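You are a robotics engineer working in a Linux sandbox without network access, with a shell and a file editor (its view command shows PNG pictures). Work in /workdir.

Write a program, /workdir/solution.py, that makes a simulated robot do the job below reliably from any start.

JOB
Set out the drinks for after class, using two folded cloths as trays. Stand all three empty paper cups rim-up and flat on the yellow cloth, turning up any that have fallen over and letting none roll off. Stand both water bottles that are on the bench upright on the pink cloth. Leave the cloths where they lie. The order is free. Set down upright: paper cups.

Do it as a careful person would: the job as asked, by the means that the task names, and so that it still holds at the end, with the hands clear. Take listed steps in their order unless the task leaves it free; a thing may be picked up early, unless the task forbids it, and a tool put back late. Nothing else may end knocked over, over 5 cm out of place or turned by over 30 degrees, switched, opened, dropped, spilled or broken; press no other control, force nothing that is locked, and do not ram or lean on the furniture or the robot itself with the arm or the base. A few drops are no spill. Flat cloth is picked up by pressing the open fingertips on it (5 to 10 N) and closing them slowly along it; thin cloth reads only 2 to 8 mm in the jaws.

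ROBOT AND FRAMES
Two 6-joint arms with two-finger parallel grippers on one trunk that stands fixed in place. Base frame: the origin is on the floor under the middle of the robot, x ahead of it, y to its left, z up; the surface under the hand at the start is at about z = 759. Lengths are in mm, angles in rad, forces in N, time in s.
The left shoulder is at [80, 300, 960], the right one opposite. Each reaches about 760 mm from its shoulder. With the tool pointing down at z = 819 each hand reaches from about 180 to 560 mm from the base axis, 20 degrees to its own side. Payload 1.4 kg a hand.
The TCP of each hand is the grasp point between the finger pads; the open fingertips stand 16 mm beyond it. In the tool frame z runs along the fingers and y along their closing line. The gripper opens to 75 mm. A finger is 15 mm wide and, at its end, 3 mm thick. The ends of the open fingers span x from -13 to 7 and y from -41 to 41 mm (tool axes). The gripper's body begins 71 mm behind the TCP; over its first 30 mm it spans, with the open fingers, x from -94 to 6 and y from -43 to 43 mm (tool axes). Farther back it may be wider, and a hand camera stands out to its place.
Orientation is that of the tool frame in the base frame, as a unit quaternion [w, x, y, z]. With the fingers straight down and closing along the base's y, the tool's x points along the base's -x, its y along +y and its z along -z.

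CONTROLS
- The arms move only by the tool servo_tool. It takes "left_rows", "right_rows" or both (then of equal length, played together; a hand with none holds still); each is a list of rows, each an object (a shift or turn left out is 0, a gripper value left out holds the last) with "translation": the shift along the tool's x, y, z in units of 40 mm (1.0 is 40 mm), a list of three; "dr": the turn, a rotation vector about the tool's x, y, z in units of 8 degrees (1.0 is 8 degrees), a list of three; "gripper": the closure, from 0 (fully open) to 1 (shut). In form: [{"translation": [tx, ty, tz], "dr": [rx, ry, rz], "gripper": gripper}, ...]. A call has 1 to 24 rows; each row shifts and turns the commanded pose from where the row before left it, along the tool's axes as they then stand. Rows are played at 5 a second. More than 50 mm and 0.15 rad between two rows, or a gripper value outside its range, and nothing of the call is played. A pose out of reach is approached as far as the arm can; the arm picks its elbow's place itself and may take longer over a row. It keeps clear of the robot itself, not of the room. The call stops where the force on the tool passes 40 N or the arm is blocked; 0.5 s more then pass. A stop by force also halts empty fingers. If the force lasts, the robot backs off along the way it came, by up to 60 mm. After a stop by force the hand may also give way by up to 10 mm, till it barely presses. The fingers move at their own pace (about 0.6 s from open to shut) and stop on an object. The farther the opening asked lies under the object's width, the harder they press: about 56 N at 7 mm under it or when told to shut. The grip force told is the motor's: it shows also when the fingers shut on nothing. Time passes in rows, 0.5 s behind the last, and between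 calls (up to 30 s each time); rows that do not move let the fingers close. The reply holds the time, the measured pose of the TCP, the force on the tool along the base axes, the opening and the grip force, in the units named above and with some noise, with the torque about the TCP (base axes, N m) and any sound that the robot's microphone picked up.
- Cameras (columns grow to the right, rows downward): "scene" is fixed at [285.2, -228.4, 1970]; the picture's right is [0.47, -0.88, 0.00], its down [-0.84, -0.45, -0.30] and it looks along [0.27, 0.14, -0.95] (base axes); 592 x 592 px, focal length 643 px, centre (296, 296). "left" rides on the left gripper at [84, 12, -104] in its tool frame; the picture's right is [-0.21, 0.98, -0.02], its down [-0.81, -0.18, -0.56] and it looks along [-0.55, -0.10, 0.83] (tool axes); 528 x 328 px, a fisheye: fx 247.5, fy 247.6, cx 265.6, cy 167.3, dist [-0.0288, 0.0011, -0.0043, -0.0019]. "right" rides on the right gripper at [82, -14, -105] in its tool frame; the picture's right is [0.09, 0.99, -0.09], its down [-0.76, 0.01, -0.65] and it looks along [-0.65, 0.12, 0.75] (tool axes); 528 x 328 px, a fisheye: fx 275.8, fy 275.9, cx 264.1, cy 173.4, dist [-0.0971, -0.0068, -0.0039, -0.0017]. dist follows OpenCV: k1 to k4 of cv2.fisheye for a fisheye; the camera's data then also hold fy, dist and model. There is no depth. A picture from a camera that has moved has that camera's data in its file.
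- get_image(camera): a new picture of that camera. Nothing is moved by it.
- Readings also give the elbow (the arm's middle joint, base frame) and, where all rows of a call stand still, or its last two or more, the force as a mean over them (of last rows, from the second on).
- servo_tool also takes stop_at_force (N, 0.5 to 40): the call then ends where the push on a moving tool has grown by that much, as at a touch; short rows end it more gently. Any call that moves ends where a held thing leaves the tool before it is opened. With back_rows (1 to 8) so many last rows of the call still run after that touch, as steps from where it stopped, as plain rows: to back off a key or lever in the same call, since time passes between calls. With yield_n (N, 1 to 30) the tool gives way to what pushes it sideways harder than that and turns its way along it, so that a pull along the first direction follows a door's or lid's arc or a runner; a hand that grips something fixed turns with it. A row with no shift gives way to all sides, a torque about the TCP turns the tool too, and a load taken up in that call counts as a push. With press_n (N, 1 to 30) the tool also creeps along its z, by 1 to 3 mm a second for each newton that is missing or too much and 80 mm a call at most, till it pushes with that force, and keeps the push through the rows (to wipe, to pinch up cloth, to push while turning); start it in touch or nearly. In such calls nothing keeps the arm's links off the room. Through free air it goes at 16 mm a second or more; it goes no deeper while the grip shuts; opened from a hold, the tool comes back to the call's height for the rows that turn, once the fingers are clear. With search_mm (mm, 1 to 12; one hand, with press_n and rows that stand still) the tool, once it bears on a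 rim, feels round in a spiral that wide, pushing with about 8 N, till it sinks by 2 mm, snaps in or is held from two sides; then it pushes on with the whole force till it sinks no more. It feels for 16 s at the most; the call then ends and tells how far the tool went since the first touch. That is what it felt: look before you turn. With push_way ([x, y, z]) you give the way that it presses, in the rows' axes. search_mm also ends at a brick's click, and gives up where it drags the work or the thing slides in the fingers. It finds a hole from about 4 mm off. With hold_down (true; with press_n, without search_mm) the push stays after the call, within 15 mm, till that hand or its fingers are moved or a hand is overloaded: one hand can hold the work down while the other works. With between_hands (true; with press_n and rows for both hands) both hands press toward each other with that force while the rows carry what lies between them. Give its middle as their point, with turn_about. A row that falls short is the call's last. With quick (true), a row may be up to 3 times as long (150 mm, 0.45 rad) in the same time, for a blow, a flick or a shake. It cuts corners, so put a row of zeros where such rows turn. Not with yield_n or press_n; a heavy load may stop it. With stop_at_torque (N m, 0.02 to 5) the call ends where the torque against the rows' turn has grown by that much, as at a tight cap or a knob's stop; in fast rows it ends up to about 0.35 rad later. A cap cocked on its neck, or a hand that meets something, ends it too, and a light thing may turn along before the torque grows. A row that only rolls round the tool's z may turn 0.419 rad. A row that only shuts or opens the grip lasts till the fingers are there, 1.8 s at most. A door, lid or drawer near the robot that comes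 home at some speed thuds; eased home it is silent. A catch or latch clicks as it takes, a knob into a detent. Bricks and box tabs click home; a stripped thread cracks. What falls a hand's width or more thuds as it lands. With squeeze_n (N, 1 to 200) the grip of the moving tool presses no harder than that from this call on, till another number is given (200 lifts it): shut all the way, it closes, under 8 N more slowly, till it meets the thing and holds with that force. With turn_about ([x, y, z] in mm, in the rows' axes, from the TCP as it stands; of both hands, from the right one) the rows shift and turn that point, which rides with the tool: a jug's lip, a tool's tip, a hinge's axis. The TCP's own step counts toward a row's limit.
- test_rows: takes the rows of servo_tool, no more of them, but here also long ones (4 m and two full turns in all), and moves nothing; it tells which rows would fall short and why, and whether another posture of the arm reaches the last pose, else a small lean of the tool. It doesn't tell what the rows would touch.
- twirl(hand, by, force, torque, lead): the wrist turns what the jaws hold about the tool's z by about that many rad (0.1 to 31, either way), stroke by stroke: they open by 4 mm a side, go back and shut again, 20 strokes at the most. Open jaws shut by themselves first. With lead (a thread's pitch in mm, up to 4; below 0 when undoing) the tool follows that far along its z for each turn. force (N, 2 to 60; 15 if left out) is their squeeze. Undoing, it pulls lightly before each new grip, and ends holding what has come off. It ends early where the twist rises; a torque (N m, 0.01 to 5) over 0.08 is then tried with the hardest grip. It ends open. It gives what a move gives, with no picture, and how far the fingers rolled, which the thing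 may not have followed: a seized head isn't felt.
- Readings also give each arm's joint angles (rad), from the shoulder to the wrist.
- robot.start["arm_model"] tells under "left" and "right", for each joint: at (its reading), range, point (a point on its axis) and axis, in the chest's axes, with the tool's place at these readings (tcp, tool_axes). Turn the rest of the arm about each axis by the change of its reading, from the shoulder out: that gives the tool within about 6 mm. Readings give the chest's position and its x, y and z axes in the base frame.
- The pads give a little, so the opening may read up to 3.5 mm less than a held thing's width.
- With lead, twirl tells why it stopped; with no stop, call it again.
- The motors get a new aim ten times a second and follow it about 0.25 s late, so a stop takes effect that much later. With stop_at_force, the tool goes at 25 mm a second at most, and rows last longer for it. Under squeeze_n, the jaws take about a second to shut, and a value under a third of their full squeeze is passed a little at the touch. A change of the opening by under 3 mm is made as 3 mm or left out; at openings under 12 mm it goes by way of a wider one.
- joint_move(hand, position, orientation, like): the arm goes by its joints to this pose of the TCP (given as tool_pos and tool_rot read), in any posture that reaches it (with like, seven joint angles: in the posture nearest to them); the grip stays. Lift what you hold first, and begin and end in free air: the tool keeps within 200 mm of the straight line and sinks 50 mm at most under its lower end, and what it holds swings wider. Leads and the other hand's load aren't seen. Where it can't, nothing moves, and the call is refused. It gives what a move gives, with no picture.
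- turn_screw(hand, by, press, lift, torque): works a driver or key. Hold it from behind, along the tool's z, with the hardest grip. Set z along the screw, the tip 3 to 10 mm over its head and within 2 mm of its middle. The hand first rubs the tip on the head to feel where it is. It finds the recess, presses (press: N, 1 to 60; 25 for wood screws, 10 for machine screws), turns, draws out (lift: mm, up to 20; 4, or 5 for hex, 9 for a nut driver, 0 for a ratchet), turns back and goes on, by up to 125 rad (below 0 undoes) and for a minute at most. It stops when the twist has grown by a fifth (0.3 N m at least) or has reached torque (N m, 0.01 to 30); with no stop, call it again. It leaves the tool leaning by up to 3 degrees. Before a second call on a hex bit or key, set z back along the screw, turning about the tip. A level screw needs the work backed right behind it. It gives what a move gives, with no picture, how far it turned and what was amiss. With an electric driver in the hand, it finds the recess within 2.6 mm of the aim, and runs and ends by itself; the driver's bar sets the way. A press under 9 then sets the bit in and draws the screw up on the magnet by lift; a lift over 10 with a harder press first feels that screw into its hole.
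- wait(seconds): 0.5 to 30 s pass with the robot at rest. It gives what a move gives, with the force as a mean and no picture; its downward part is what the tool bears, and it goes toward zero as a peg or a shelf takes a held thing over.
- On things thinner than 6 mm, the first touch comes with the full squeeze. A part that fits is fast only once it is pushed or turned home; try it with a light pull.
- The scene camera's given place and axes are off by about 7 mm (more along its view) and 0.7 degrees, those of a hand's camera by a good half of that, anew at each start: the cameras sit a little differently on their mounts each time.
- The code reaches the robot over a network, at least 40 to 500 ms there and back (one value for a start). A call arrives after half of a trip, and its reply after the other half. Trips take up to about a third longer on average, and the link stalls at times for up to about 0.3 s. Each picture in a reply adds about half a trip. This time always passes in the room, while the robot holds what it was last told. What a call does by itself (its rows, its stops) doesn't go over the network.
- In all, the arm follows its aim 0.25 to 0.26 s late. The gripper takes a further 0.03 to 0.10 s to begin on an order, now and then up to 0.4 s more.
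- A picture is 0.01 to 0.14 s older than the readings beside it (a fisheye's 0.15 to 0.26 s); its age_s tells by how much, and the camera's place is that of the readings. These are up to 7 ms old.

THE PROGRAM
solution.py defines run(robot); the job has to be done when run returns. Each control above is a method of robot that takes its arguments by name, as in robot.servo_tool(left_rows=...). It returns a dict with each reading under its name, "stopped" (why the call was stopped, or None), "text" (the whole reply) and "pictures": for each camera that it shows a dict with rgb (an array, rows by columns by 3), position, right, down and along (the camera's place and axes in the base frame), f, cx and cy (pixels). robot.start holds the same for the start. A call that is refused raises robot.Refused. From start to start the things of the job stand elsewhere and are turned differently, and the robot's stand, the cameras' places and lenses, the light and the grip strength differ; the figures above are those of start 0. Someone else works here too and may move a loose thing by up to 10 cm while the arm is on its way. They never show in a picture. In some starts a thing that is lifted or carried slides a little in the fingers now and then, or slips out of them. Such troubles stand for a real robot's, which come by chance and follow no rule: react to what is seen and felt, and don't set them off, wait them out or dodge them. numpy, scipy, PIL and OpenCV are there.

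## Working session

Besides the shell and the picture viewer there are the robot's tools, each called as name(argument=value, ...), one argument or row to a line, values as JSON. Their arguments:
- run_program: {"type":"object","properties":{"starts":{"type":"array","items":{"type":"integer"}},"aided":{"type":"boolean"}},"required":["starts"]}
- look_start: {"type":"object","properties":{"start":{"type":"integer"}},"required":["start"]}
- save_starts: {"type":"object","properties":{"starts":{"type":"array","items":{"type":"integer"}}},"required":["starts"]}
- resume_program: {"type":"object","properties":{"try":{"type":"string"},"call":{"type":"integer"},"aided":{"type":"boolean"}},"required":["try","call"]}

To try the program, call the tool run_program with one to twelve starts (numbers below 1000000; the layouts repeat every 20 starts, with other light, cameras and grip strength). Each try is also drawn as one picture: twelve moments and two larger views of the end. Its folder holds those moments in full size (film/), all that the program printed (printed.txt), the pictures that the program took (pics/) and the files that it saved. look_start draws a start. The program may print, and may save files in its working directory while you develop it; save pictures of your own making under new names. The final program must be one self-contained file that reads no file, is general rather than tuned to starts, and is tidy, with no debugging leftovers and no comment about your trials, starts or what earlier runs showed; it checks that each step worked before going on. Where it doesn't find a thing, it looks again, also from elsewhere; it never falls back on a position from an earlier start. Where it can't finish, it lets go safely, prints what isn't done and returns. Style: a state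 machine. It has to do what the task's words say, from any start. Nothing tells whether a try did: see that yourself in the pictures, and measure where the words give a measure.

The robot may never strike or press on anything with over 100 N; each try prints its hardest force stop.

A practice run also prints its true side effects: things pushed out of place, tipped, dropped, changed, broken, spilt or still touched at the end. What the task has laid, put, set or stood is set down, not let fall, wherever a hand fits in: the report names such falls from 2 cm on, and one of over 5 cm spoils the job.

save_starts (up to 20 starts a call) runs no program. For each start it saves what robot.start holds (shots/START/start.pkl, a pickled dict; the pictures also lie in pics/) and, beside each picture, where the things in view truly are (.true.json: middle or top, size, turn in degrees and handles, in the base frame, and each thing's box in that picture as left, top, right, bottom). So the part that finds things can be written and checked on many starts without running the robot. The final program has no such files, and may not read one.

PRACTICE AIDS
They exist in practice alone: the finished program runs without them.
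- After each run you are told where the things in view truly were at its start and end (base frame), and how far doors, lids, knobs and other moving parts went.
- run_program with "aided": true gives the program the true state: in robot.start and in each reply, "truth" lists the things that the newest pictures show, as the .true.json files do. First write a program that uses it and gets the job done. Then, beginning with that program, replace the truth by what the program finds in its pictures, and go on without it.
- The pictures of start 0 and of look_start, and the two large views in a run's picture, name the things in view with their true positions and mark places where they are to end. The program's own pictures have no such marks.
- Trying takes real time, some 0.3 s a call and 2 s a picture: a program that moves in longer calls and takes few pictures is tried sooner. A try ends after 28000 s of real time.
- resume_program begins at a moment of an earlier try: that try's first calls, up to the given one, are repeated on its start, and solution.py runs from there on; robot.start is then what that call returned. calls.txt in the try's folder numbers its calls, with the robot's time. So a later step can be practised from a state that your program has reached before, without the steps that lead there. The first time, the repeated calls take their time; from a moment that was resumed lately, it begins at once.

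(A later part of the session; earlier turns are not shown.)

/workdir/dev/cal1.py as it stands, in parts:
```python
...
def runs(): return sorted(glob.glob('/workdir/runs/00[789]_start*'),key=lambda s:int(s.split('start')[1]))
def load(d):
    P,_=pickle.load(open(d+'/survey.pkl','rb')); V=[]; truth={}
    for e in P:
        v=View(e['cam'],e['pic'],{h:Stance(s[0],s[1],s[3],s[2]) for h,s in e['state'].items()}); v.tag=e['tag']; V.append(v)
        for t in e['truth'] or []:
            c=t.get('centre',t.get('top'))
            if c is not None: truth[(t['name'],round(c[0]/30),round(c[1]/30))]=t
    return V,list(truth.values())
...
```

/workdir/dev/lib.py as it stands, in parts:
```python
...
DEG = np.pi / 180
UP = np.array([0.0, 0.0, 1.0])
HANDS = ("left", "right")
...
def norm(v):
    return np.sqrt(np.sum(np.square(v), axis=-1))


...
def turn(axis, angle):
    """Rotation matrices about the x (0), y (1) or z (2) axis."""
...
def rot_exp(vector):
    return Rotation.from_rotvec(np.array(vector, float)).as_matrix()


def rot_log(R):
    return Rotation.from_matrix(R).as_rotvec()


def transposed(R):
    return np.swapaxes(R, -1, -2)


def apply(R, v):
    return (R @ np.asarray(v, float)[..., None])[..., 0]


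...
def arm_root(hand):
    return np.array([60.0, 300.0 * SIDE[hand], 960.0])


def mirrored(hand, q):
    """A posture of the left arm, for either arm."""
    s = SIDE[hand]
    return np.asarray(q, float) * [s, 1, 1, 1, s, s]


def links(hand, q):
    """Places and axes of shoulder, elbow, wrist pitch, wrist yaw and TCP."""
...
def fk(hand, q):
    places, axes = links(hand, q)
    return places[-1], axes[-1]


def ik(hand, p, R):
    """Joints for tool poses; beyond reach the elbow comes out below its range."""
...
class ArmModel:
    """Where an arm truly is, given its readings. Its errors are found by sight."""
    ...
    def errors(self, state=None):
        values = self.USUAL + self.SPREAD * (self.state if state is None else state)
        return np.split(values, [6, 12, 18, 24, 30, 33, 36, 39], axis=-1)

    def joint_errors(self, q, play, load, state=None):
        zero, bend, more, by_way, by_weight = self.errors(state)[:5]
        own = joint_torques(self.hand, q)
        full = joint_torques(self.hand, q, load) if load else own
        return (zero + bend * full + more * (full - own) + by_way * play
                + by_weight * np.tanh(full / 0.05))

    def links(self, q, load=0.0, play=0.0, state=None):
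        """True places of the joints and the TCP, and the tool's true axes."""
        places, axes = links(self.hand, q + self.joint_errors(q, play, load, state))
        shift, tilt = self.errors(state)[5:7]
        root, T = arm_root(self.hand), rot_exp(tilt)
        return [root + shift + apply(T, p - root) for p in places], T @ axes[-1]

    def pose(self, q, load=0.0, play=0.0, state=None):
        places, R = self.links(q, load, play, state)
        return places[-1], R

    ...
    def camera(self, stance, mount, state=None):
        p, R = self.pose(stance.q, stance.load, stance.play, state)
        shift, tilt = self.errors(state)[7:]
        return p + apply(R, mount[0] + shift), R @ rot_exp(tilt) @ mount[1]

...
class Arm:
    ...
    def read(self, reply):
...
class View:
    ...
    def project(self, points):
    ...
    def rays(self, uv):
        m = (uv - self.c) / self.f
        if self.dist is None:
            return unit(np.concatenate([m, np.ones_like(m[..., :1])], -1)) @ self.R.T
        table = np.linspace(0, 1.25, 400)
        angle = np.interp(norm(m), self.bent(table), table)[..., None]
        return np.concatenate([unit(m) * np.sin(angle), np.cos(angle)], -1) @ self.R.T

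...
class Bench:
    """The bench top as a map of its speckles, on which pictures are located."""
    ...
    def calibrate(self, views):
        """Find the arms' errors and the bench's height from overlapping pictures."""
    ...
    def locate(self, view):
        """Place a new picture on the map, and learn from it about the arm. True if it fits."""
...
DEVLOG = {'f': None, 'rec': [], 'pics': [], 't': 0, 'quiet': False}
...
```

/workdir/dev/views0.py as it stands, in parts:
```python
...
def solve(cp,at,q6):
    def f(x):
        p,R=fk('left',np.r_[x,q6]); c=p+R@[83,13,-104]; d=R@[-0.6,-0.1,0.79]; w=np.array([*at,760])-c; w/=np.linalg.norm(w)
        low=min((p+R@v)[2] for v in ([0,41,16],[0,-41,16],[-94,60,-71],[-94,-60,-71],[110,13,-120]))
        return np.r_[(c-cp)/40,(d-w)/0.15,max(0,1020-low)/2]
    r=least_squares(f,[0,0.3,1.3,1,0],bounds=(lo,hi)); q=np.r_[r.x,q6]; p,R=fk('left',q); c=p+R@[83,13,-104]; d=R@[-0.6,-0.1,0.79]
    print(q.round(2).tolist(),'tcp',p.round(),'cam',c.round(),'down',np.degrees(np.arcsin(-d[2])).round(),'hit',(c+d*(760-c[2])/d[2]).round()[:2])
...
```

run_program(
  starts=[38,1,7,6],
  aided=true,
)

```text
start 38: the program ran to its end; ended at 311 s after 180 calls; force stops 0; side effects: none; picture: runs/011_start38/film.png
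truly, at the start (base frame, mm): paper cup middle [817.0, 92.0, 799.0], turned -71.0 degrees; folded cleaning cloth middle [562.0, 232.0, 771.0]; paper cup middle [453.0, -370.0, 799.0], turned -46.0 degrees; paper cup middle [613.0, -186.0, 821.0], turned 67.0 degrees; water bottle middle [731.0, 53.0, 868.0], turned -109.0 degrees; folded cleaning cloth middle [378.0, -39.0, 771.0]; water bottle middle [553.0, -256.0, 868.0], turned -34.0 degrees; chalk block middle [340.0, -355.0, 804.0], turned -22.0 degrees; lid middle [553.0, -256.0, 971.0], turned -34.0 degrees; storage box middle [656.0, -432.0, 840.0], turned 72.0 degrees; cream box front latch middle [704.0, -283.0, 913.0], turned to 30.0 degrees (shut 0.0, open 100.0); grey lid handle middle [382.0, -628.0, 778.0], slid to -0.0 (shut 0.0, open 12.0); box lid middle [382.0, -628.0, 772.0], turned -80.0 degrees; cream box rear latch middle [606.0, -589.0, 903.0], turned to 80.0 degrees (shut 0.0, open 100.0); sponge middle [126.0, -560.0, 777.0]; silver collar handle middle [754.0, -196.0, 773.0], turned to -0.0 degrees (shut 0.0, open 42.0)
truly, at the end (base frame, mm): paper cup middle [817.0, 92.0, 799.0], turned -71.0 degrees; folded cleaning cloth middle [562.0, 232.0, 771.0]; paper cup middle [453.0, -370.0, 799.0], turned -46.0 degrees; paper cup middle [613.0, -186.0, 821.0], turned 67.0 degrees; water bottle middle [731.0, 53.0, 868.0], turned -109.0 degrees; folded cleaning cloth middle [378.0, -39.0, 771.0]; water bottle middle [553.0, -256.0, 868.0], turned -34.0 degrees; chalk block middle [340.0, -355.0, 804.0], turned -22.0 degrees; lid middle [553.0, -256.0, 971.0], turned -34.0 degrees; grey lid handle middle [382.0, -628.0, 778.0], slid to -0.0 (shut 0.0, open 12.0); box lid middle [382.0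, -628.0, 772.0], turned -80.0 degrees; cream box rear latch middle [606.0, -589.0, 903.0], turned to 80.0 degrees (shut 0.0, open 100.0); sponge middle [126.0, -560.0, 777.0]; storage box middle [656.0, -432.0, 840.0], turned 72.0 degrees; cream box front latch middle [704.0, -283.0, 913.0], turned to 30.0 degrees (shut 0.0, open 100.0)
truly, parts that move: cream box front latch turns from 0 (shut) to 100 (open) degrees: 30 at the start, 30 to 30 on the way, 30 at the end; grey lid handle slides from 0 (shut) to 12 (open) mm: -0 at the start, -0 to -0 on the way, -0 at the end; cream box rear latch turns from 0 (shut) to 100 (open) degrees: 80 at the start, 80 to 80 on the way, 80 at the end; silver collar handle turns from 0 (shut) to 42 (open) degrees: -0 at the start, -0 to -0 on the way, -0 at the end; silver collar handle turns from 0 (shut) to 42 (open) degrees: -0 at the start, -0 to -0 on the way, -0 at the end; silver collar handle turns from 0 (shut) to 42 (open) degrees: -0 at the start, -0 to -0 on the way, -0 at the end; silver collar handle turns from 0 (shut) to 42 (open) degrees: -0.1 at the start, -0.1 to -0.1 on the way, -0.1 at the end; silver collar handle turns from 0 (shut) to 42 (open) degrees: -0 at the start, -0 to -0 on the way, -0 at the end

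start 1: the program ran to its end; ended at 233 s after 180 calls; force stops 0; side effects: none; picture: runs/011_start1/film.png
truly, at the start (base frame, mm): paper cup middle [545.0, 320.0, 800.0], turned 73.0 degrees; folded cleaning cloth middle [384.0, 350.0, 770.0]; paper cup middle [567.0, -121.0, 800.0], turned 76.0 degrees; paper cup middle [694.0, 39.0, 819.0], turned 77.0 degrees; water bottle middle [627.0, 261.0, 867.0], turned 13.0 degrees; folded cleaning cloth middle [438.0, -28.0, 770.0]; water bottle middle [681.0, -143.0, 867.0], turned -138.0 degrees; chalk block middle [626.0, -353.0, 781.0], turned 0.0 degrees; lid middle [681.0, -143.0, 971.0], turned -138.0 degrees; plate post middle [644.0, 759.0, 846.0], turned -43.0 degrees
truly, at the end (base frame, mm): paper cup middle [545.0, 320.0, 800.0], turned 73.0 degrees; folded cleaning cloth middle [384.0, 350.0, 770.0]; paper cup middle [567.0, -121.0, 800.0], turned 76.0 degrees; paper cup middle [694.0, 39.0, 819.0], turned 77.0 degrees; water bottle middle [627.0, 261.0, 867.0], turned 13.0 degrees; folded cleaning cloth middle [438.0, -28.0, 770.0]; water bottle middle [681.0, -143.0, 867.0], turned -138.0 degrees; lid middle [627.0, 261.0, 971.0], turned 13.0 degrees; chalk block middle [626.0, -353.0, 781.0], turned 0.0 degrees; lid middle [681.0, -143.0, 971.0], turned -138.0 degrees
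truly, parts that move: silver collar handle turns from 0 (shut) to 42 (open) degrees: -0 at the start, -0 to -0 on the way, -0 at the end; silver collar handle turns from 0 (shut) to 42 (open) degrees: -0 at the start, -0 to -0 on the way, -0 at the end; silver collar handle turns from 0 (shut) to 42 (open) degrees: 0 at the start, 0 to 0 on the way, 0 at the end; silver collar handle turns from 0 (shut) to 42 (open) degrees: -0 at the start, -0 to -0 on the way, -0 at the end; cream box front latch turns from 0 (shut) to 100 (open) degrees: 30 at the start, 30 to 30 on the way, 30 at the end; silver collar handle turns from 0 (shut) to 42 (open) degrees: -0 at the start, -0 to -0 on the way, -0 at the end; grey lid handle slides from 0 (shut) to 12 (open) mm: -0 at the start, -0 to -0 on the way, -0 at the end; silver collar handle turns from 0 (shut) to 42 (open) degrees: -0 at the start, -0 to -0 on the way, -0 at the end

start 7: the program ran to its end; ended at 220 s after 180 calls; force stops 0; side effects: none; picture: runs/011_start7/film.png
truly, at the start (base frame, mm): paper cup middle [677.0, -124.0, 798.0], turned 23.0 degrees; folded cleaning cloth middle [444.0, -172.0, 769.0]; paper cup middle [741.0, -241.0, 812.0], turned 17.0 degrees; paper cup middle [613.0, -166.0, 812.0], turned 87.0 degrees; water bottle middle [622.0, 9.0, 866.0], turned 178.0 degrees; folded cleaning cloth middle [434.0, 355.0, 769.0]; water bottle middle [712.0, -314.0, 866.0], turned 94.0 degrees; chalk block middle [585.0, -382.0, 779.0], turned -29.0 degrees; lid middle [712.0, -314.0, 969.0], turned 94.0 degrees; cream box front latch middle [773.0, -337.0, 912.0], turned to 30.0 degrees (shut 0.0, open 100.0); lid middle [622.0, 9.0, 969.0], turned 178.0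 degrees
truly, at the end (base frame, mm): paper cup middle [677.0, -124.0, 798.0], turned 23.0 degrees; folded cleaning cloth middle [444.0, -172.0, 769.0]; paper cup middle [741.0, -241.0, 812.0], turned 17.0 degrees; paper cup middle [613.0, -166.0, 812.0], turned 87.0 degrees; water bottle middle [622.0, 9.0, 866.0], turned 178.0 degrees; folded cleaning cloth middle [434.0, 355.0, 769.0]; water bottle middle [712.0, -314.0, 866.0], turned 94.0 degrees; chalk block middle [585.0, -382.0, 779.0], turned -29.0 degrees; lid middle [712.0, -314.0, 969.0], turned 94.0 degrees
truly, parts that move: cream box front latch turns from 0 (shut) to 100 (open) degrees: 30 at the start, 30 to 30 on the way, 30 at the end; silver collar handle turns from 0 (shut) to 42 (open) degrees: -0 at the start, -0 to -0 on the way, -0 at the end; silver collar handle turns from 0 (shut) to 42 (open) degrees: -0 at the start, -0 to -0 on the way, -0 at the end; silver collar handle turns from 0 (shut) to 42 (open) degrees: -0 at the start, -0 to -0 on the way, -0 at the end; silver collar handle turns from 0 (shut) to 42 (open) degrees: -0 at the start, -0 to -0 on the way, -0 at the end; silver collar handle turns from 0 (shut) to 42 (open) degrees: 0 at the start, 0 to 0 on the way, 0 at the end; grey lid handle slides from 0 (shut) to 12 (open) mm: -0 at the start, -0 to -0 on the way, -0 at the end; cream box rear latch turns from 0 (shut) to 100 (open) degrees: 80 at the start, 80 to 80 on the way, 80 at the end

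start 6: the program ran to its end; ended at 222 s after 180 calls; force stops 0; side effects: none; picture: runs/011_start6/film.png
truly, at the start (base frame, mm): 
truly, at the end (base frame, mm): 
truly, parts that move: cream box front latch turns from 0 (shut) to 100 (open) degrees: 30 at the start, 30 to 30 on the way, 30 at the end; silver collar handle turns from 0 (shut) to 42 (open) degrees: -0 at the start, -0 to -0 on the way, -0 at the end; silver collar handle turns from 0 (shut) to 42 (open) degrees: -0 at the start, -0 to -0 on the way, -0 at the end; silver collar handle turns from 0 (shut) to 42 (open) degrees: -0 at the start, -0 to -0 on the way, -0 at the end
```

```bash
cd /workdir && cat > dev/cal3.py <<'E'
import sys; sys.path.insert(0,'dev')
from cal1 import *
DEVLOG['quiet']=True
J0=Bench.JITTER
for d in sorted(glob.glob('runs/011_*')):
  V,truth=load(d); Bench.JITTER=J0
  M={h:ArmModel(h,[v for v in V if v.camera==h][0].mount) for h in HANDS}; B=Bench(M,759.)
  S=[v for v in V if v.camera in HANDS and v.tag not in (3,9,'near')]
  B.calibrate(S); Bench.JITTER=J0*20; print(d,np.abs(B.jit).max())
  for hand,m in M.items():
    st=m.state.copy(); e=m.errors(); print(hand,'zero',e[0]/DEG,'root',e[5],e[6]/DEG)
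    for v in V:
        if v.camera!=hand or v.tag not in('near',3,9): continue
        v.ok=B.locate(v); m.state=st.copy()
        s=v.stances[hand]; p,R=m.camera(s,v.mount); w=rot_log(v.R@R.T); t=v.p-p-np.cross(w,p-arm_root(hand))
        if v.ok and (d.endswith('38') or d.endswith('7')) and (hand=='left')==d.endswith('38'): print(' ',str(v.tag).ljust(5),s.q[:4],v.p-p,w/DEG,'at root',t)
  pickle.dump((M,B,V),open(d+'/cal.pkl','wb'))
E
python3 dev/cal3.py
```

```text
runs/011_start1 2.12184777721076
left zero [-0.54  0.28  0.17 -3.95 -0.58  1.91] root [-1.93  0.04  0.75] [-0.14 -1.32 -0.03]
right zero [-0.62  0.19 -0.16 -1.24  0.2  -0.03] root [ 1.93 -0.04 -1.07] [ 0.09 -0.9  -0.04]
runs/011_start38 1.4711844410636852
left zero [ 0.85  0.18 -0.05  4.22  0.41  1.1 ] root [ 3.18 -1.72 -1.82] [ 0.26 -1.01  0.05]
  3     [0.29 0.88 0.63 1.37] [-6.71  6.34 -2.87] [-0.13  0.37  0.56] at root [-7.83  0.81  0.54]
  9     [0.21 0.62 0.76 1.45] [-3.86  2.51 -1.77] [-0.05  0.1   0.24] at root [-3.31  0.67 -0.9 ]
  near  [-0.3   0.43  1.3   0.9 ] [0.11 0.21 0.1 ] [-0.01 -0.03 -0.08] at root [ 0.27  0.63 -0.1 ]
  near  [-0.3   0.52  1.12  0.98] [0.33 0.86 0.16] [ 0.03 -0.03  0.08] at root [0.25 0.41 0.03]
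  near  [-0.3   0.57  1.02  1.03] [-0.16  0.27 -0.09] [ 0.02 -0.03 -0.04] at root [-0.04  0.56 -0.23]
  near  [-0.3   0.64  0.89  1.1 ] [-2.34  0.47 -0.36] [ 0.05  0.08 -0.05] at root [-2.41  0.87  0.2 ]
  near  [-0.3   0.68  0.79  1.15] [-4.39  1.68 -1.03] [0.01 0.2  0.1 ] at root [-4.94  1.07  0.24]
  near  [-0.3   0.72  0.72  1.19] [-5.52  2.34 -1.17] [0.03 0.36 0.12] at root [-6.45  1.67  1.21]
  near  [-0.3   0.76  0.64  1.22] [-7.14  3.43 -1.97] [0.01 0.45 0.3 ] at root [-8.59  1.5   0.99]
  near  [-0.3   0.79  0.57  1.26] [-7.94  5.5  -2.03] [0.02 0.59 0.58] at root [-10.16   1.78   1.81]
  near  [-0.3   0.81  0.51  1.29] [-9.34  5.73 -2.54] [-0.01  0.64  0.54] at root [-11.63   2.16   1.61]
  near  [-0.3   0.84  0.46  1.32] [-10.4    6.46  -2.97] [-0.02  0.7   0.61] at root [-12.97   2.39   1.61]
right zero [ 1.04 -0.04  0.04  0.27  0.08 -4.8 ] root [-3.18  1.72  1.19] [ 0.09 -0.85  0.07]
runs/011_start6 1.3518199300830143
left zero [ 0.27  0.34 -0.5   3.05 -0.39  0.78] root [ 0.01  0.81 -0.78] [-0.01 -1.11  0.02]
right zero [-0.24  0.21  0.03  2.17  1.41  1.91] root [-0.01 -0.81  0.17] [-0.24 -1.03 -0.02]
runs/011_start7 1.3355566706381699
left zero [-0.45  0.69 -0.28  1.77  0.8   0.87] root [-1.79 -0.52  0.26] [-0.05 -1.35 -0.03]
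right zero [-0.61  1.   -0.19  3.29  1.34 -0.84] root [ 1.79  0.52 -0.75] [-0.1  -1.59 -0.04]
  3     [-0.29  0.87  0.67  1.35] [-2.13 -0.66 -2.06] [ 0.07  0.29 -0.12] at root [-3.21  0.68  0.56]
  9     [-0.21  0.61  0.77  1.45] [-0.52 -0.19 -0.29] [-0.   -0.03 -0.06] at root [-0.18  0.24 -0.53]
  near  [0.3  0.44 1.29 0.89] [-0.14 -0.94  0.05] [ 0.   -0.14  0.06] at root [ 0.16 -1.25 -0.7 ]
  near  [0.3  0.53 1.1  0.99] [-0.26 -0.37 -0.07] [-0.06 -0.16  0.01] at root [ 0.03 -0.52 -0.87]
  near  [0.3  0.58 0.99 1.04] [-0.33 -0.16 -0.21] [-0.09 -0.15  0.  ] at root [-0.04 -0.35 -0.94]
  near  [0.3  0.63 0.89 1.09] [-0.3  -0.14  0.03] [-0.09 -0.1   0.  ] at root [-0.1  -0.34 -0.42]
  near  [0.3  0.68 0.79 1.15] [-0.64 -0.25 -0.37] [-0.09 -0.1   0.04] at root [-0.36 -0.68 -0.83]
  near  [0.3  0.72 0.72 1.18] [-1.37 -0.14 -0.68] [-0.1  -0.13 -0.01] at root [-1.11 -0.31 -1.31]
  near  [0.3  0.75 0.65 1.22] [-2.51 -0.5  -1.54] [-0.1   0.16 -0.05] at root [-2.94 -0.44 -0.36]
  near  [0.3  0.79 0.58 1.25] [-4.03 -1.09 -2.66] [-0.13  0.41 -0.14] at root [-5.18 -0.5   0.18]
  near  [0.3  0.82 0.5  1.29] [-5.28 -1.35 -3.89] [-0.13  0.58 -0.16] at root [-6.87 -0.64  0.04]
  near  [0.3  0.84 0.46 1.32] [-6.18 -1.77 -4.58] [-0.11  0.76 -0.2 ] at root [-8.26 -0.75  0.46]
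```

```bash
cd /workdir && cat > dev/cal4.py <<'E'
import sys; sys.path.insert(0,'dev')
from cal1 import *
def gauge(V,truth):
    out=[]
    for t in truth:
        if t['name']!='lid': continue
        c=np.array(t['centre']); X=c.copy()
        for rad in (45,26,24):
            A=np.zeros((3,3)); b=np.zeros(3)
            for v in V:
                if v.camera=='scene' or v.tag in(10,'near',3,9): continue
                uv=v.project(X); d=norm(X-v.p); r=rad*v.f[0]/d
                if d>450 or not(r<uv[0]<528-r and r<uv[1]<328-r): continue
                yy,xx=np.mgrid[:328,:528]; m=np.hypot(xx-uv[0],yy-uv[1])<r
                if v.clear[m].mean()<0.95: continue
                f=v.rgb.astype(float); bl=m&(f[...,2]>f[...,0]*1.7)&(f[...,2]>f[...,0]+45)
                if not 0.4<bl.sum()/(np.pi*(16*v.f[0]/d)**2)<1.5: continue
                e=v.rays(np.array([xx[bl].mean(),yy[bl].mean()])); P=(np.eye(3)-np.outer(e,e))/d**2; A+=P; b+=P@v.p
            X=np.linalg.solve(A+1e-12*np.eye(3),b+1e-12*c)
        out.append((c,X))
    return out
if __name__=='__main__':
  for d in sorted(glob.glob('runs/011_*')):
    M,B,V=pickle.load(open(d+'/cal.pkl','rb')); _,truth=load(d)
    print(d,[(c.round(),(c-X).round(1)) for c,X in gauge(V,truth)])
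    for hand,m in M.items():
        E=[];T=[]
        for v in V:
            if v.camera!=hand or v.tag!='near' or not v.ok or abs(v.stances[hand].q[0])<0.2: continue
            s=v.stances[hand]; p,R=m.camera(s,v.mount); w=rot_log(v.R@R.T); E.append(s.q[2]); T.append(np.r_[v.p-p-np.cross(w,p-arm_root(hand)),w/DEG*10])
        E=np.array(E);T=np.array(T); best=None
        for e0 in np.arange(.5,1.3,.02):
            A=np.c_[np.maximum(0,1-np.sin(E-.24)/np.sin(e0-.24)),np.ones(len(E))]; x=np.linalg.lstsq(A,T,rcond=None)[0]; r=(A@x-T).std()
            if best is None or r<best[0]: best=(r,e0,-x[0]/[1,1,1,10,10,10])
        e=m.errors(); q=mirrored(hand,[0,.463,1.625,1.042,0,0])
        print(' ',hand,'zero',e[0]/DEG,'root',e[5],e[6]/DEG,'| rms %.2f e0 %.2f'%best[:2],'corr',best[2],'homeerr',m.pose(q)[0]-fk(hand,q)[0])
  for d in runs():
    M,B,V,truth=pickle.load(open(d+'/cal.pkl','rb')); g=gauge(V,truth)
    if len(g)<2: continue
    s=np.mean([c-X for c,X in g],0); dl=g[0][0]-g[1][0]; dm=g[0][1]-g[1][1]
    print(d[-8:],'gauge',s,'scale %.1f rot %.2f'%(norm(dl)-norm(dm),np.cross(dm,dl)[2]/norm(dl)**2/DEG),*[(m.pose(mirrored(h,[0,.463,1.625,1.042,0,0]))[0]-fk(h,mirrored(h,[0,.463,1.625,1.042,0,0]))[0]+s).round(1) for h,m in M.items()],*[(m.errors()[0][3:]/DEG).round(1) for m in M.values()])
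E
python3 dev/cal4.py
```

```text
runs/011_start1 [(array([627., 261., 971.]), array([-12.4,   6.8,   2.8])), (array([ 681., -143.,  971.]), array([-6.3,  7.3,  2.9]))]
  left zero [-0.54  0.28  0.17 -3.95 -0.58  1.91] root [-1.93  0.04  0.75] [-0.14 -1.32 -0.03] | rms 0.47 e0 0.76 corr [-12.37  -0.12   1.54  -0.21  -1.3   -0.62] homeerr [12.36 -3.91  0.04]
  right zero [-0.62  0.19 -0.16 -1.24  0.2  -0.03] root [ 1.93 -0.04 -1.07] [ 0.09 -0.9  -0.04] | rms 0.26 e0 1.18 corr [ 0.06  0.71  0.83 -0.05 -0.03 -0.08] homeerr [ 5.95 -3.31 -0.16]
runs/011_start38 [(array([ 553., -256.,  971.]), array([ 8.1, -6.5,  2.6])), (array([731.,  53., 971.]), array([ 12.1, -10. ,   0.8]))]
  left zero [ 0.85  0.18 -0.05  4.22  0.41  1.1 ] root [ 3.18 -1.72 -1.82] [ 0.26 -1.01  0.05] | rms 0.39 e0 0.98 corr [19.45 -2.62 -2.89  0.05 -1.12 -0.99] homeerr [-16.12   5.65   3.5 ]
  right zero [ 1.04 -0.04  0.04  0.27  0.08 -4.8 ] root [-3.18  1.72  1.19] [ 0.09 -0.85  0.07] | rms 0.34 e0 0.92 corr [ 0.59  0.01  0.8  -0.04 -0.03  0.16] homeerr [-6.21  4.82  2.92]
runs/011_start6 [(array([612.,  63., 970.]), array([11.1, -0.7,  0.1])), (array([ 421., -298.,  970.]), array([10.9, -1.5, -0.8]))]
  left zero [ 0.27  0.34 -0.5   3.05 -0.39  0.78] root [ 0.01  0.81 -0.78] [-0.01 -1.11  0.02] | rms 0.40 e0 0.66 corr [11.79 -0.72 -0.35 -0.11 -0.88  0.03] homeerr [-12.23   1.88   3.93]
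  right zero [-0.24  0.21  0.03  2.17  1.41  1.91] root [-0.01 -0.81  0.17] [-0.24 -1.03 -0.02] | rms 0.51 e0 0.62 corr [11.03 -0.97  1.13 -0.09 -0.9  -0.52] homeerr [-11.05   3.01   3.5 ]
runs/011_start7 [(array([622.,   9., 969.]), array([ 9.5,  1.8, -0.2])), (array([ 712., -314.,  969.]), array([15.8,  2.7, -1.9]))]
  left zero [-0.45  0.69 -0.28  1.77  0.8   0.87] root [-1.79 -0.52  0.26] [-0.05 -1.35 -0.03] | rms 0.29 e0 0.52 corr [ 7.32 -1.2   1.54 -0.06 -0.73 -0.06] homeerr [-9.42 -0.37  3.12]
  right zero [-0.61  1.   -0.19  3.29  1.34 -0.84] root [ 1.79  0.52 -0.75] [-0.1  -1.59 -0.04] | rms 0.26 e0 0.74 corr [14.96  0.16 -2.32  0.11 -1.63  0.41] homeerr [-13.1   -0.03   3.52]
7_start0 gauge [10.34 -0.73 -0.91] scale -1.5 rot 0.19 [-2.3  1.1  2.2] [-0.1  0.7  2.6] [ 3.8  1.6 -1.5] [ 2.4 -1.4 -0.3]
8_start1 gauge [-9.3   7.04  3.21] scale 0.3 rot 0.76 [2.7 3.1 2.2] [-3.7  3.9  3.1] [-4.1 -0.5  1.9] [-1.4  0.2  0. ]
8_start2 gauge [4.73 2.03 1.41] scale 0.4 rot 0.15 [1.2 0.8 2.9] [-2.6  1.1  3.8] [ 0.2 -1.2  0.7] [1.6 1.4 0.5]
9_start3 gauge [-1.08 -2.35  1.81] scale 2.3 rot -0.44 [-2.8 -1.8  2.5] [ 1.8 -0.8  2.5] [ 0.5 -0.3 -0.2] [-1.4 -0.7 -1.9]
8_start4 gauge [-3.98 -3.87  2.73] scale -0.9 rot -1.10 [-3.4 -0.3  3.5] [ 0.8 -0.8  2.8] [ 0.6 -0.2  3.3] [-2.2 -2.1  2.3]
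8_start5 gauge [-6.5   6.53  3.88] scale 0.0 rot 0.48 [3.9 1.9 3. ] [-2.8  1.4  5. ] [-2.9 -1.5 -0.9] [-1.8 -0.3 -1.1]
8_start6 gauge [ 9.97 -0.62  0.81] scale 0.3 rot 0.05 [-1.2  1.6  4.5] [-0.4  1.7  3.5] [ 3.1 -0.5  0.9] [2.  1.4 1.9]
8_start7 gauge [12.78  2.41 -2.88] scale 0.7 rot 1.75 [4.1 2.6 1. ] [1.7 1.5 1.2] [1.9 0.8 0.9] [ 3.8  1.2 -1. ]
8_start8 gauge [ 2.3  11.36  1.68] scale 2.7 rot -0.82 [1.2 4.2 3.5] [-8.9  4.4  5. ] [-0.4  2.7 -3.6] [ 3.  -2.  -2.7]
8_start9 gauge [-7.86  1.42  2.61] scale 0.1 rot -0.20 [-0.2  0.   2.5] [0.1 0.8 2.3] [-1.6 -0.5 -1.8] [-2.7 -1.8  0.3]
_start10 gauge [-0.47 11.52  0.97] scale -0.3 rot 1.48 [6.  5.  2.6] [-4.7  6.1  3.3] [-1.5 -1.9 -2.5] [ 1.4 -0.8  4.2]
_start11 gauge [ 8.05  2.09 -0.69] scale 1.9 rot 0.78 [2.  1.3 1.7] [-3.   0.1  3.4] [ 0.9 -0.2  3.1] [ 3.1 -0.2 -2. ]
_start12 gauge [ 3.06 -1.66 -1.25] scale 0.2 rot 0.02 [ 0.  -0.2  0.3] [1.3 0.8 0.8] [0.4 0.1 2.1] [ 0.1 -0.5  0.5]
_start13 gauge [ 2.52 -1.71  1.74] scale 0.6 rot -0.23 [-1.4  0.7  2.3] [-0.2  0.9  2.8] [0.8 0.7 3.5] [ 0.2 -0.9  0.4]
_start14 gauge [-3.06 -0.67  2.2 ] scale 0.8 rot -0.12 [-1.3 -0.7  3.1] [1.5 0.  2.8] [-0.5 -0.1 -1.1] [-1.8  0.3 -2.5]
_start15 gauge [ -2.19 -10.44   3.18] scale -0.1 rot -1.04 [-7.4 -2.3  5.4] [ 4.8 -2.2  4.2] [ 2.   2.  -1.4] [-2.4 -0.3  2.5]
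_start16 gauge [-5.11 -7.31  0.94] scale 1.7 rot -0.55 [-3.1 -1.3  1.6] [ 2.4 -0.7  3.3] [-0.   2.2  2.2] [-1.3 -1.5  2.5]
_start17 gauge [ 4.27 -2.82  1.66] scale 0.6 rot 0.05 [-0.   1.   3.1] [-1.5  1.8  3.6] [ 0.6 -0.3  3. ] [ 1.1 -0.1  7.6]
_start19 gauge [2.8  3.54 1.72] scale 1.0 rot -0.31 [-0.6  2.4  3.8] [-6.   2.2  5.2] [0.6 1.1 0.4] [ 2.8  1.6 -1.1]
_start38 gauge [ 8.11 -7.18  2.03] scale -2.1 rot -0.55 [-5.1  1.2  3.8] [ 2.  -2.8  4.7] [5.5 0.4 1.6] [-0.   0.1 -4.8]
```

```bash
cd /workdir && cat > dev/cal5.py <<'E'
import sys; sys.path.insert(0,'dev')
from cal1 import *
def jac(hand,q):
    (p1,p2,p3,p4,t),(R1,R2,R3,R4,R5)=links(hand,q)
    ax=np.stack([np.broadcast_to(UP,t.shape),R1[...,1],R1[...,1],R1[...,1],-R3[...,0],R5[...,2]],-2)
    pv=np.stack([np.broadcast_to(arm_root(hand),t.shape),p1,p2,p3,p4,p4],-2)
    return transposed(np.concatenate([np.cross(ax,t[...,None,:]-pv),ax],-1)),t
def cam(m,st,q,play,mode,cap,lam):
    h=m.hand; e=m.errors(st); b=q+m.joint_errors(q,play,0,st); root=arm_root(h)
    if 'ik' in mode:
        p,R=fk(h,b); T=rot_exp(e[6]); step=ik(h,root+e[5]+(p-root)@T.T,T@R)-b
    else:
        J,t=jac(h,q if 'read' in mode else b); tw=np.c_[e[5]+np.cross(e[6],t-root),np.tile(e[6],(len(q),1))]
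        W=np.array([1e-3]*3+[1]*3); J=J*W[:,None]; tw=tw*W
        step=np.linalg.solve(transposed(J)@J+lam**2*np.eye(6),transposed(J)@tw[...,None])[...,0]
    n=norm(step) if 'norm' in mode else np.abs(step).max(1)
    p,R=fk(h,b+step*np.minimum(1,cap/n)[:,None]); return p,R,e
D=[]
for d in sorted(glob.glob('runs/011_*')):
    M,B,V=pickle.load(open(d+'/cal.pkl','rb'))
    for h,m in M.items():
        U=[v for v in V if v.camera==h and getattr(v,'ok',True) and v.tag!='start']
        D.append((m,np.array([v.stances[h].q for v in U]),np.array([v.stances[h].play for v in U]),np.array([v.mount[0] for v in U]),np.array([v.mount[1] for v in U]),np.array([v.p for v in U]),np.array([v.R for v in U])))
X=[None]*len(D)
def fit(mode,cap,lam):
    tot=[]
    for k,(m,q,play,mp,mR,P,RR) in enumerate(D):
        qh=mirrored(m.hand,[[0,.463,1.625,1.042,0,0]])
        def f(x):
            st=x[:42].copy(); st[30:33]*=3; st[35]*=4
            p,R,e=cam(m,st,q,play,mode,cap,lam); G=turn(2,x[45]*DEG)
            cp=p+apply(R,mp+e[7]); cR=R@rot_exp(e[8])@mR
            return np.r_[((cp-[500,0,0]-(P-[500,0,0])@G.T-x[42:45])/.4).ravel(),(rot_log(cR@transposed(G@RR))/.08/DEG).ravel(),x[:42],(cam(m,st,qh,0,mode,cap,lam)[0]-fk(m.hand,qh)[0]-[0,1,3])[0]/2.5]
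        r=least_squares(f,np.r_[m.state,0,0,0,0] if X[k] is None else X[k],max_nfev=12); tot.append(r.cost*2)
        if X[k] is None: X[k]=r.x
    print(mode,cap,lam,np.round(tot),round(sum(tot)),flush=True)
for mode,cap,lam in [('read',.15,0),('read',.12,0),('read',.18,0),('read',.15,.01),('read',.12,.02),('bent',.15,0),('ik',.15,0),('ik',.2,0),('read norm',.2,0),('read norm',.17,0),('read',9,0)]: fit(mode,cap,lam)
print([len(d[1])*6 for d in D])
E
python3 dev/cal5.py
```

```text
read 0.15 0 [1326.   52.   80.   75.  255.  176.  132.   41.] 2137
read 0.12 0 [1326.   51.   97.   68.  267.  186.  139.   49.] 2183
read 0.18 0 [1326.   51.   94.   58.  240.  163.  123.   44.] 2099
read 0.15 0.01 [ 60.  52.  82.  74. 302. 225. 176.  39.] 1008
read 0.12 0.02 [ 98.  51. 124.  55. 105.  92. 102.  67.] 692
bent 0.15 0 [1296.   51.   88.   73.  235.  169.  132.   44.] 2088
ik 0.15 0 [1300.   52.  237.   55.  156.  118.  129.  102.] 2148
ik 0.2 0 [1300.   52.  374.   55.  171.  191.  130.  142.] 2415
read norm 0.2 0 [1326.   51.   86.   75.  252.  174.  130.   43.] 2137
read norm 0.17 0 [1326.   51.   82.   70.  262.  183.  137.   42.] 2153
read 9 0 [1326.   51.  917.   58.  198.  205.  119.  226.] 3100
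[126, 126, 126, 126, 132, 126, 132, 126]
```

```bash
cd /workdir && python3 - <<'E'
s=open('dev/cal5.py').read()
s=s.replace("        r=least_squares(f,np.r_[m.state,0,0,0,0] if X[k] is None else X[k],max_nfev=12); tot.append(r.cost*2)\n        if X[k] is None: X[k]=r.x\n",
"""        he=m.pose(qh[0])[0]-fk(m.hand,qh[0])[0]; he[2]=0; c=[]
        for g in (1,1.4):
            x0=np.r_[m.state,-he*g,0]; x0[30:33]=(x0[30:33]-he*g/5)/3; c.append(least_squares(f,x0,max_nfev=12).cost*2)
        tot.append(min(c))
""")
a=s.index('for mode,cap,lam in')
s=s[:a]+"for mode,cap,lam in [('read',.15,0),('read',.12,0),('read',.18,0),('read',.15,.01),('read',.12,.01),('read',.12,.02),('read',.1,.02),('ik',.15,0),('ik',.2,0),('read norm',.2,0),('read norm',.15,.01)]: fit(mode,cap,lam)\n"
open('dev/cal5.py','w').write(s)
E
python3 dev/cal5.py
```

```text
read 0.15 0 [ 66.  51.  80.  55. 100.  66.  82.  41.] 541
read 0.12 0 [ 67.  51.  97.  54. 105.  74.  87.  49.] 584
read 0.18 0 [ 81.  51.  94.  55. 102.  60.  79.  44.] 566
read 0.15 0.01 [60. 51. 82. 55. 96. 63. 78. 39.] 523
read 0.12 0.01 [ 62.  51. 100.  55. 100.  72.  80.  48.] 568
read 0.12 0.02 [ 98.  51. 124.  55. 105.  92. 101.  67.] 691
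read 0.1 0.02 [117.  51. 154.  55. 109. 100.  99.  80.] 765
ik 0.15 0 [ 82.  52. 237.  55. 156. 169. 120. 102.] 972
ik 0.2 0 [134.  52. 372.  55. 185. 191. 130. 142.] 1262
read norm 0.2 0 [ 66.  51.  86.  55. 101.  62.  80.  43.] 544
read norm 0.15 0.01 [70. 51. 95. 55. 98. 70. 79. 43.] 561
```

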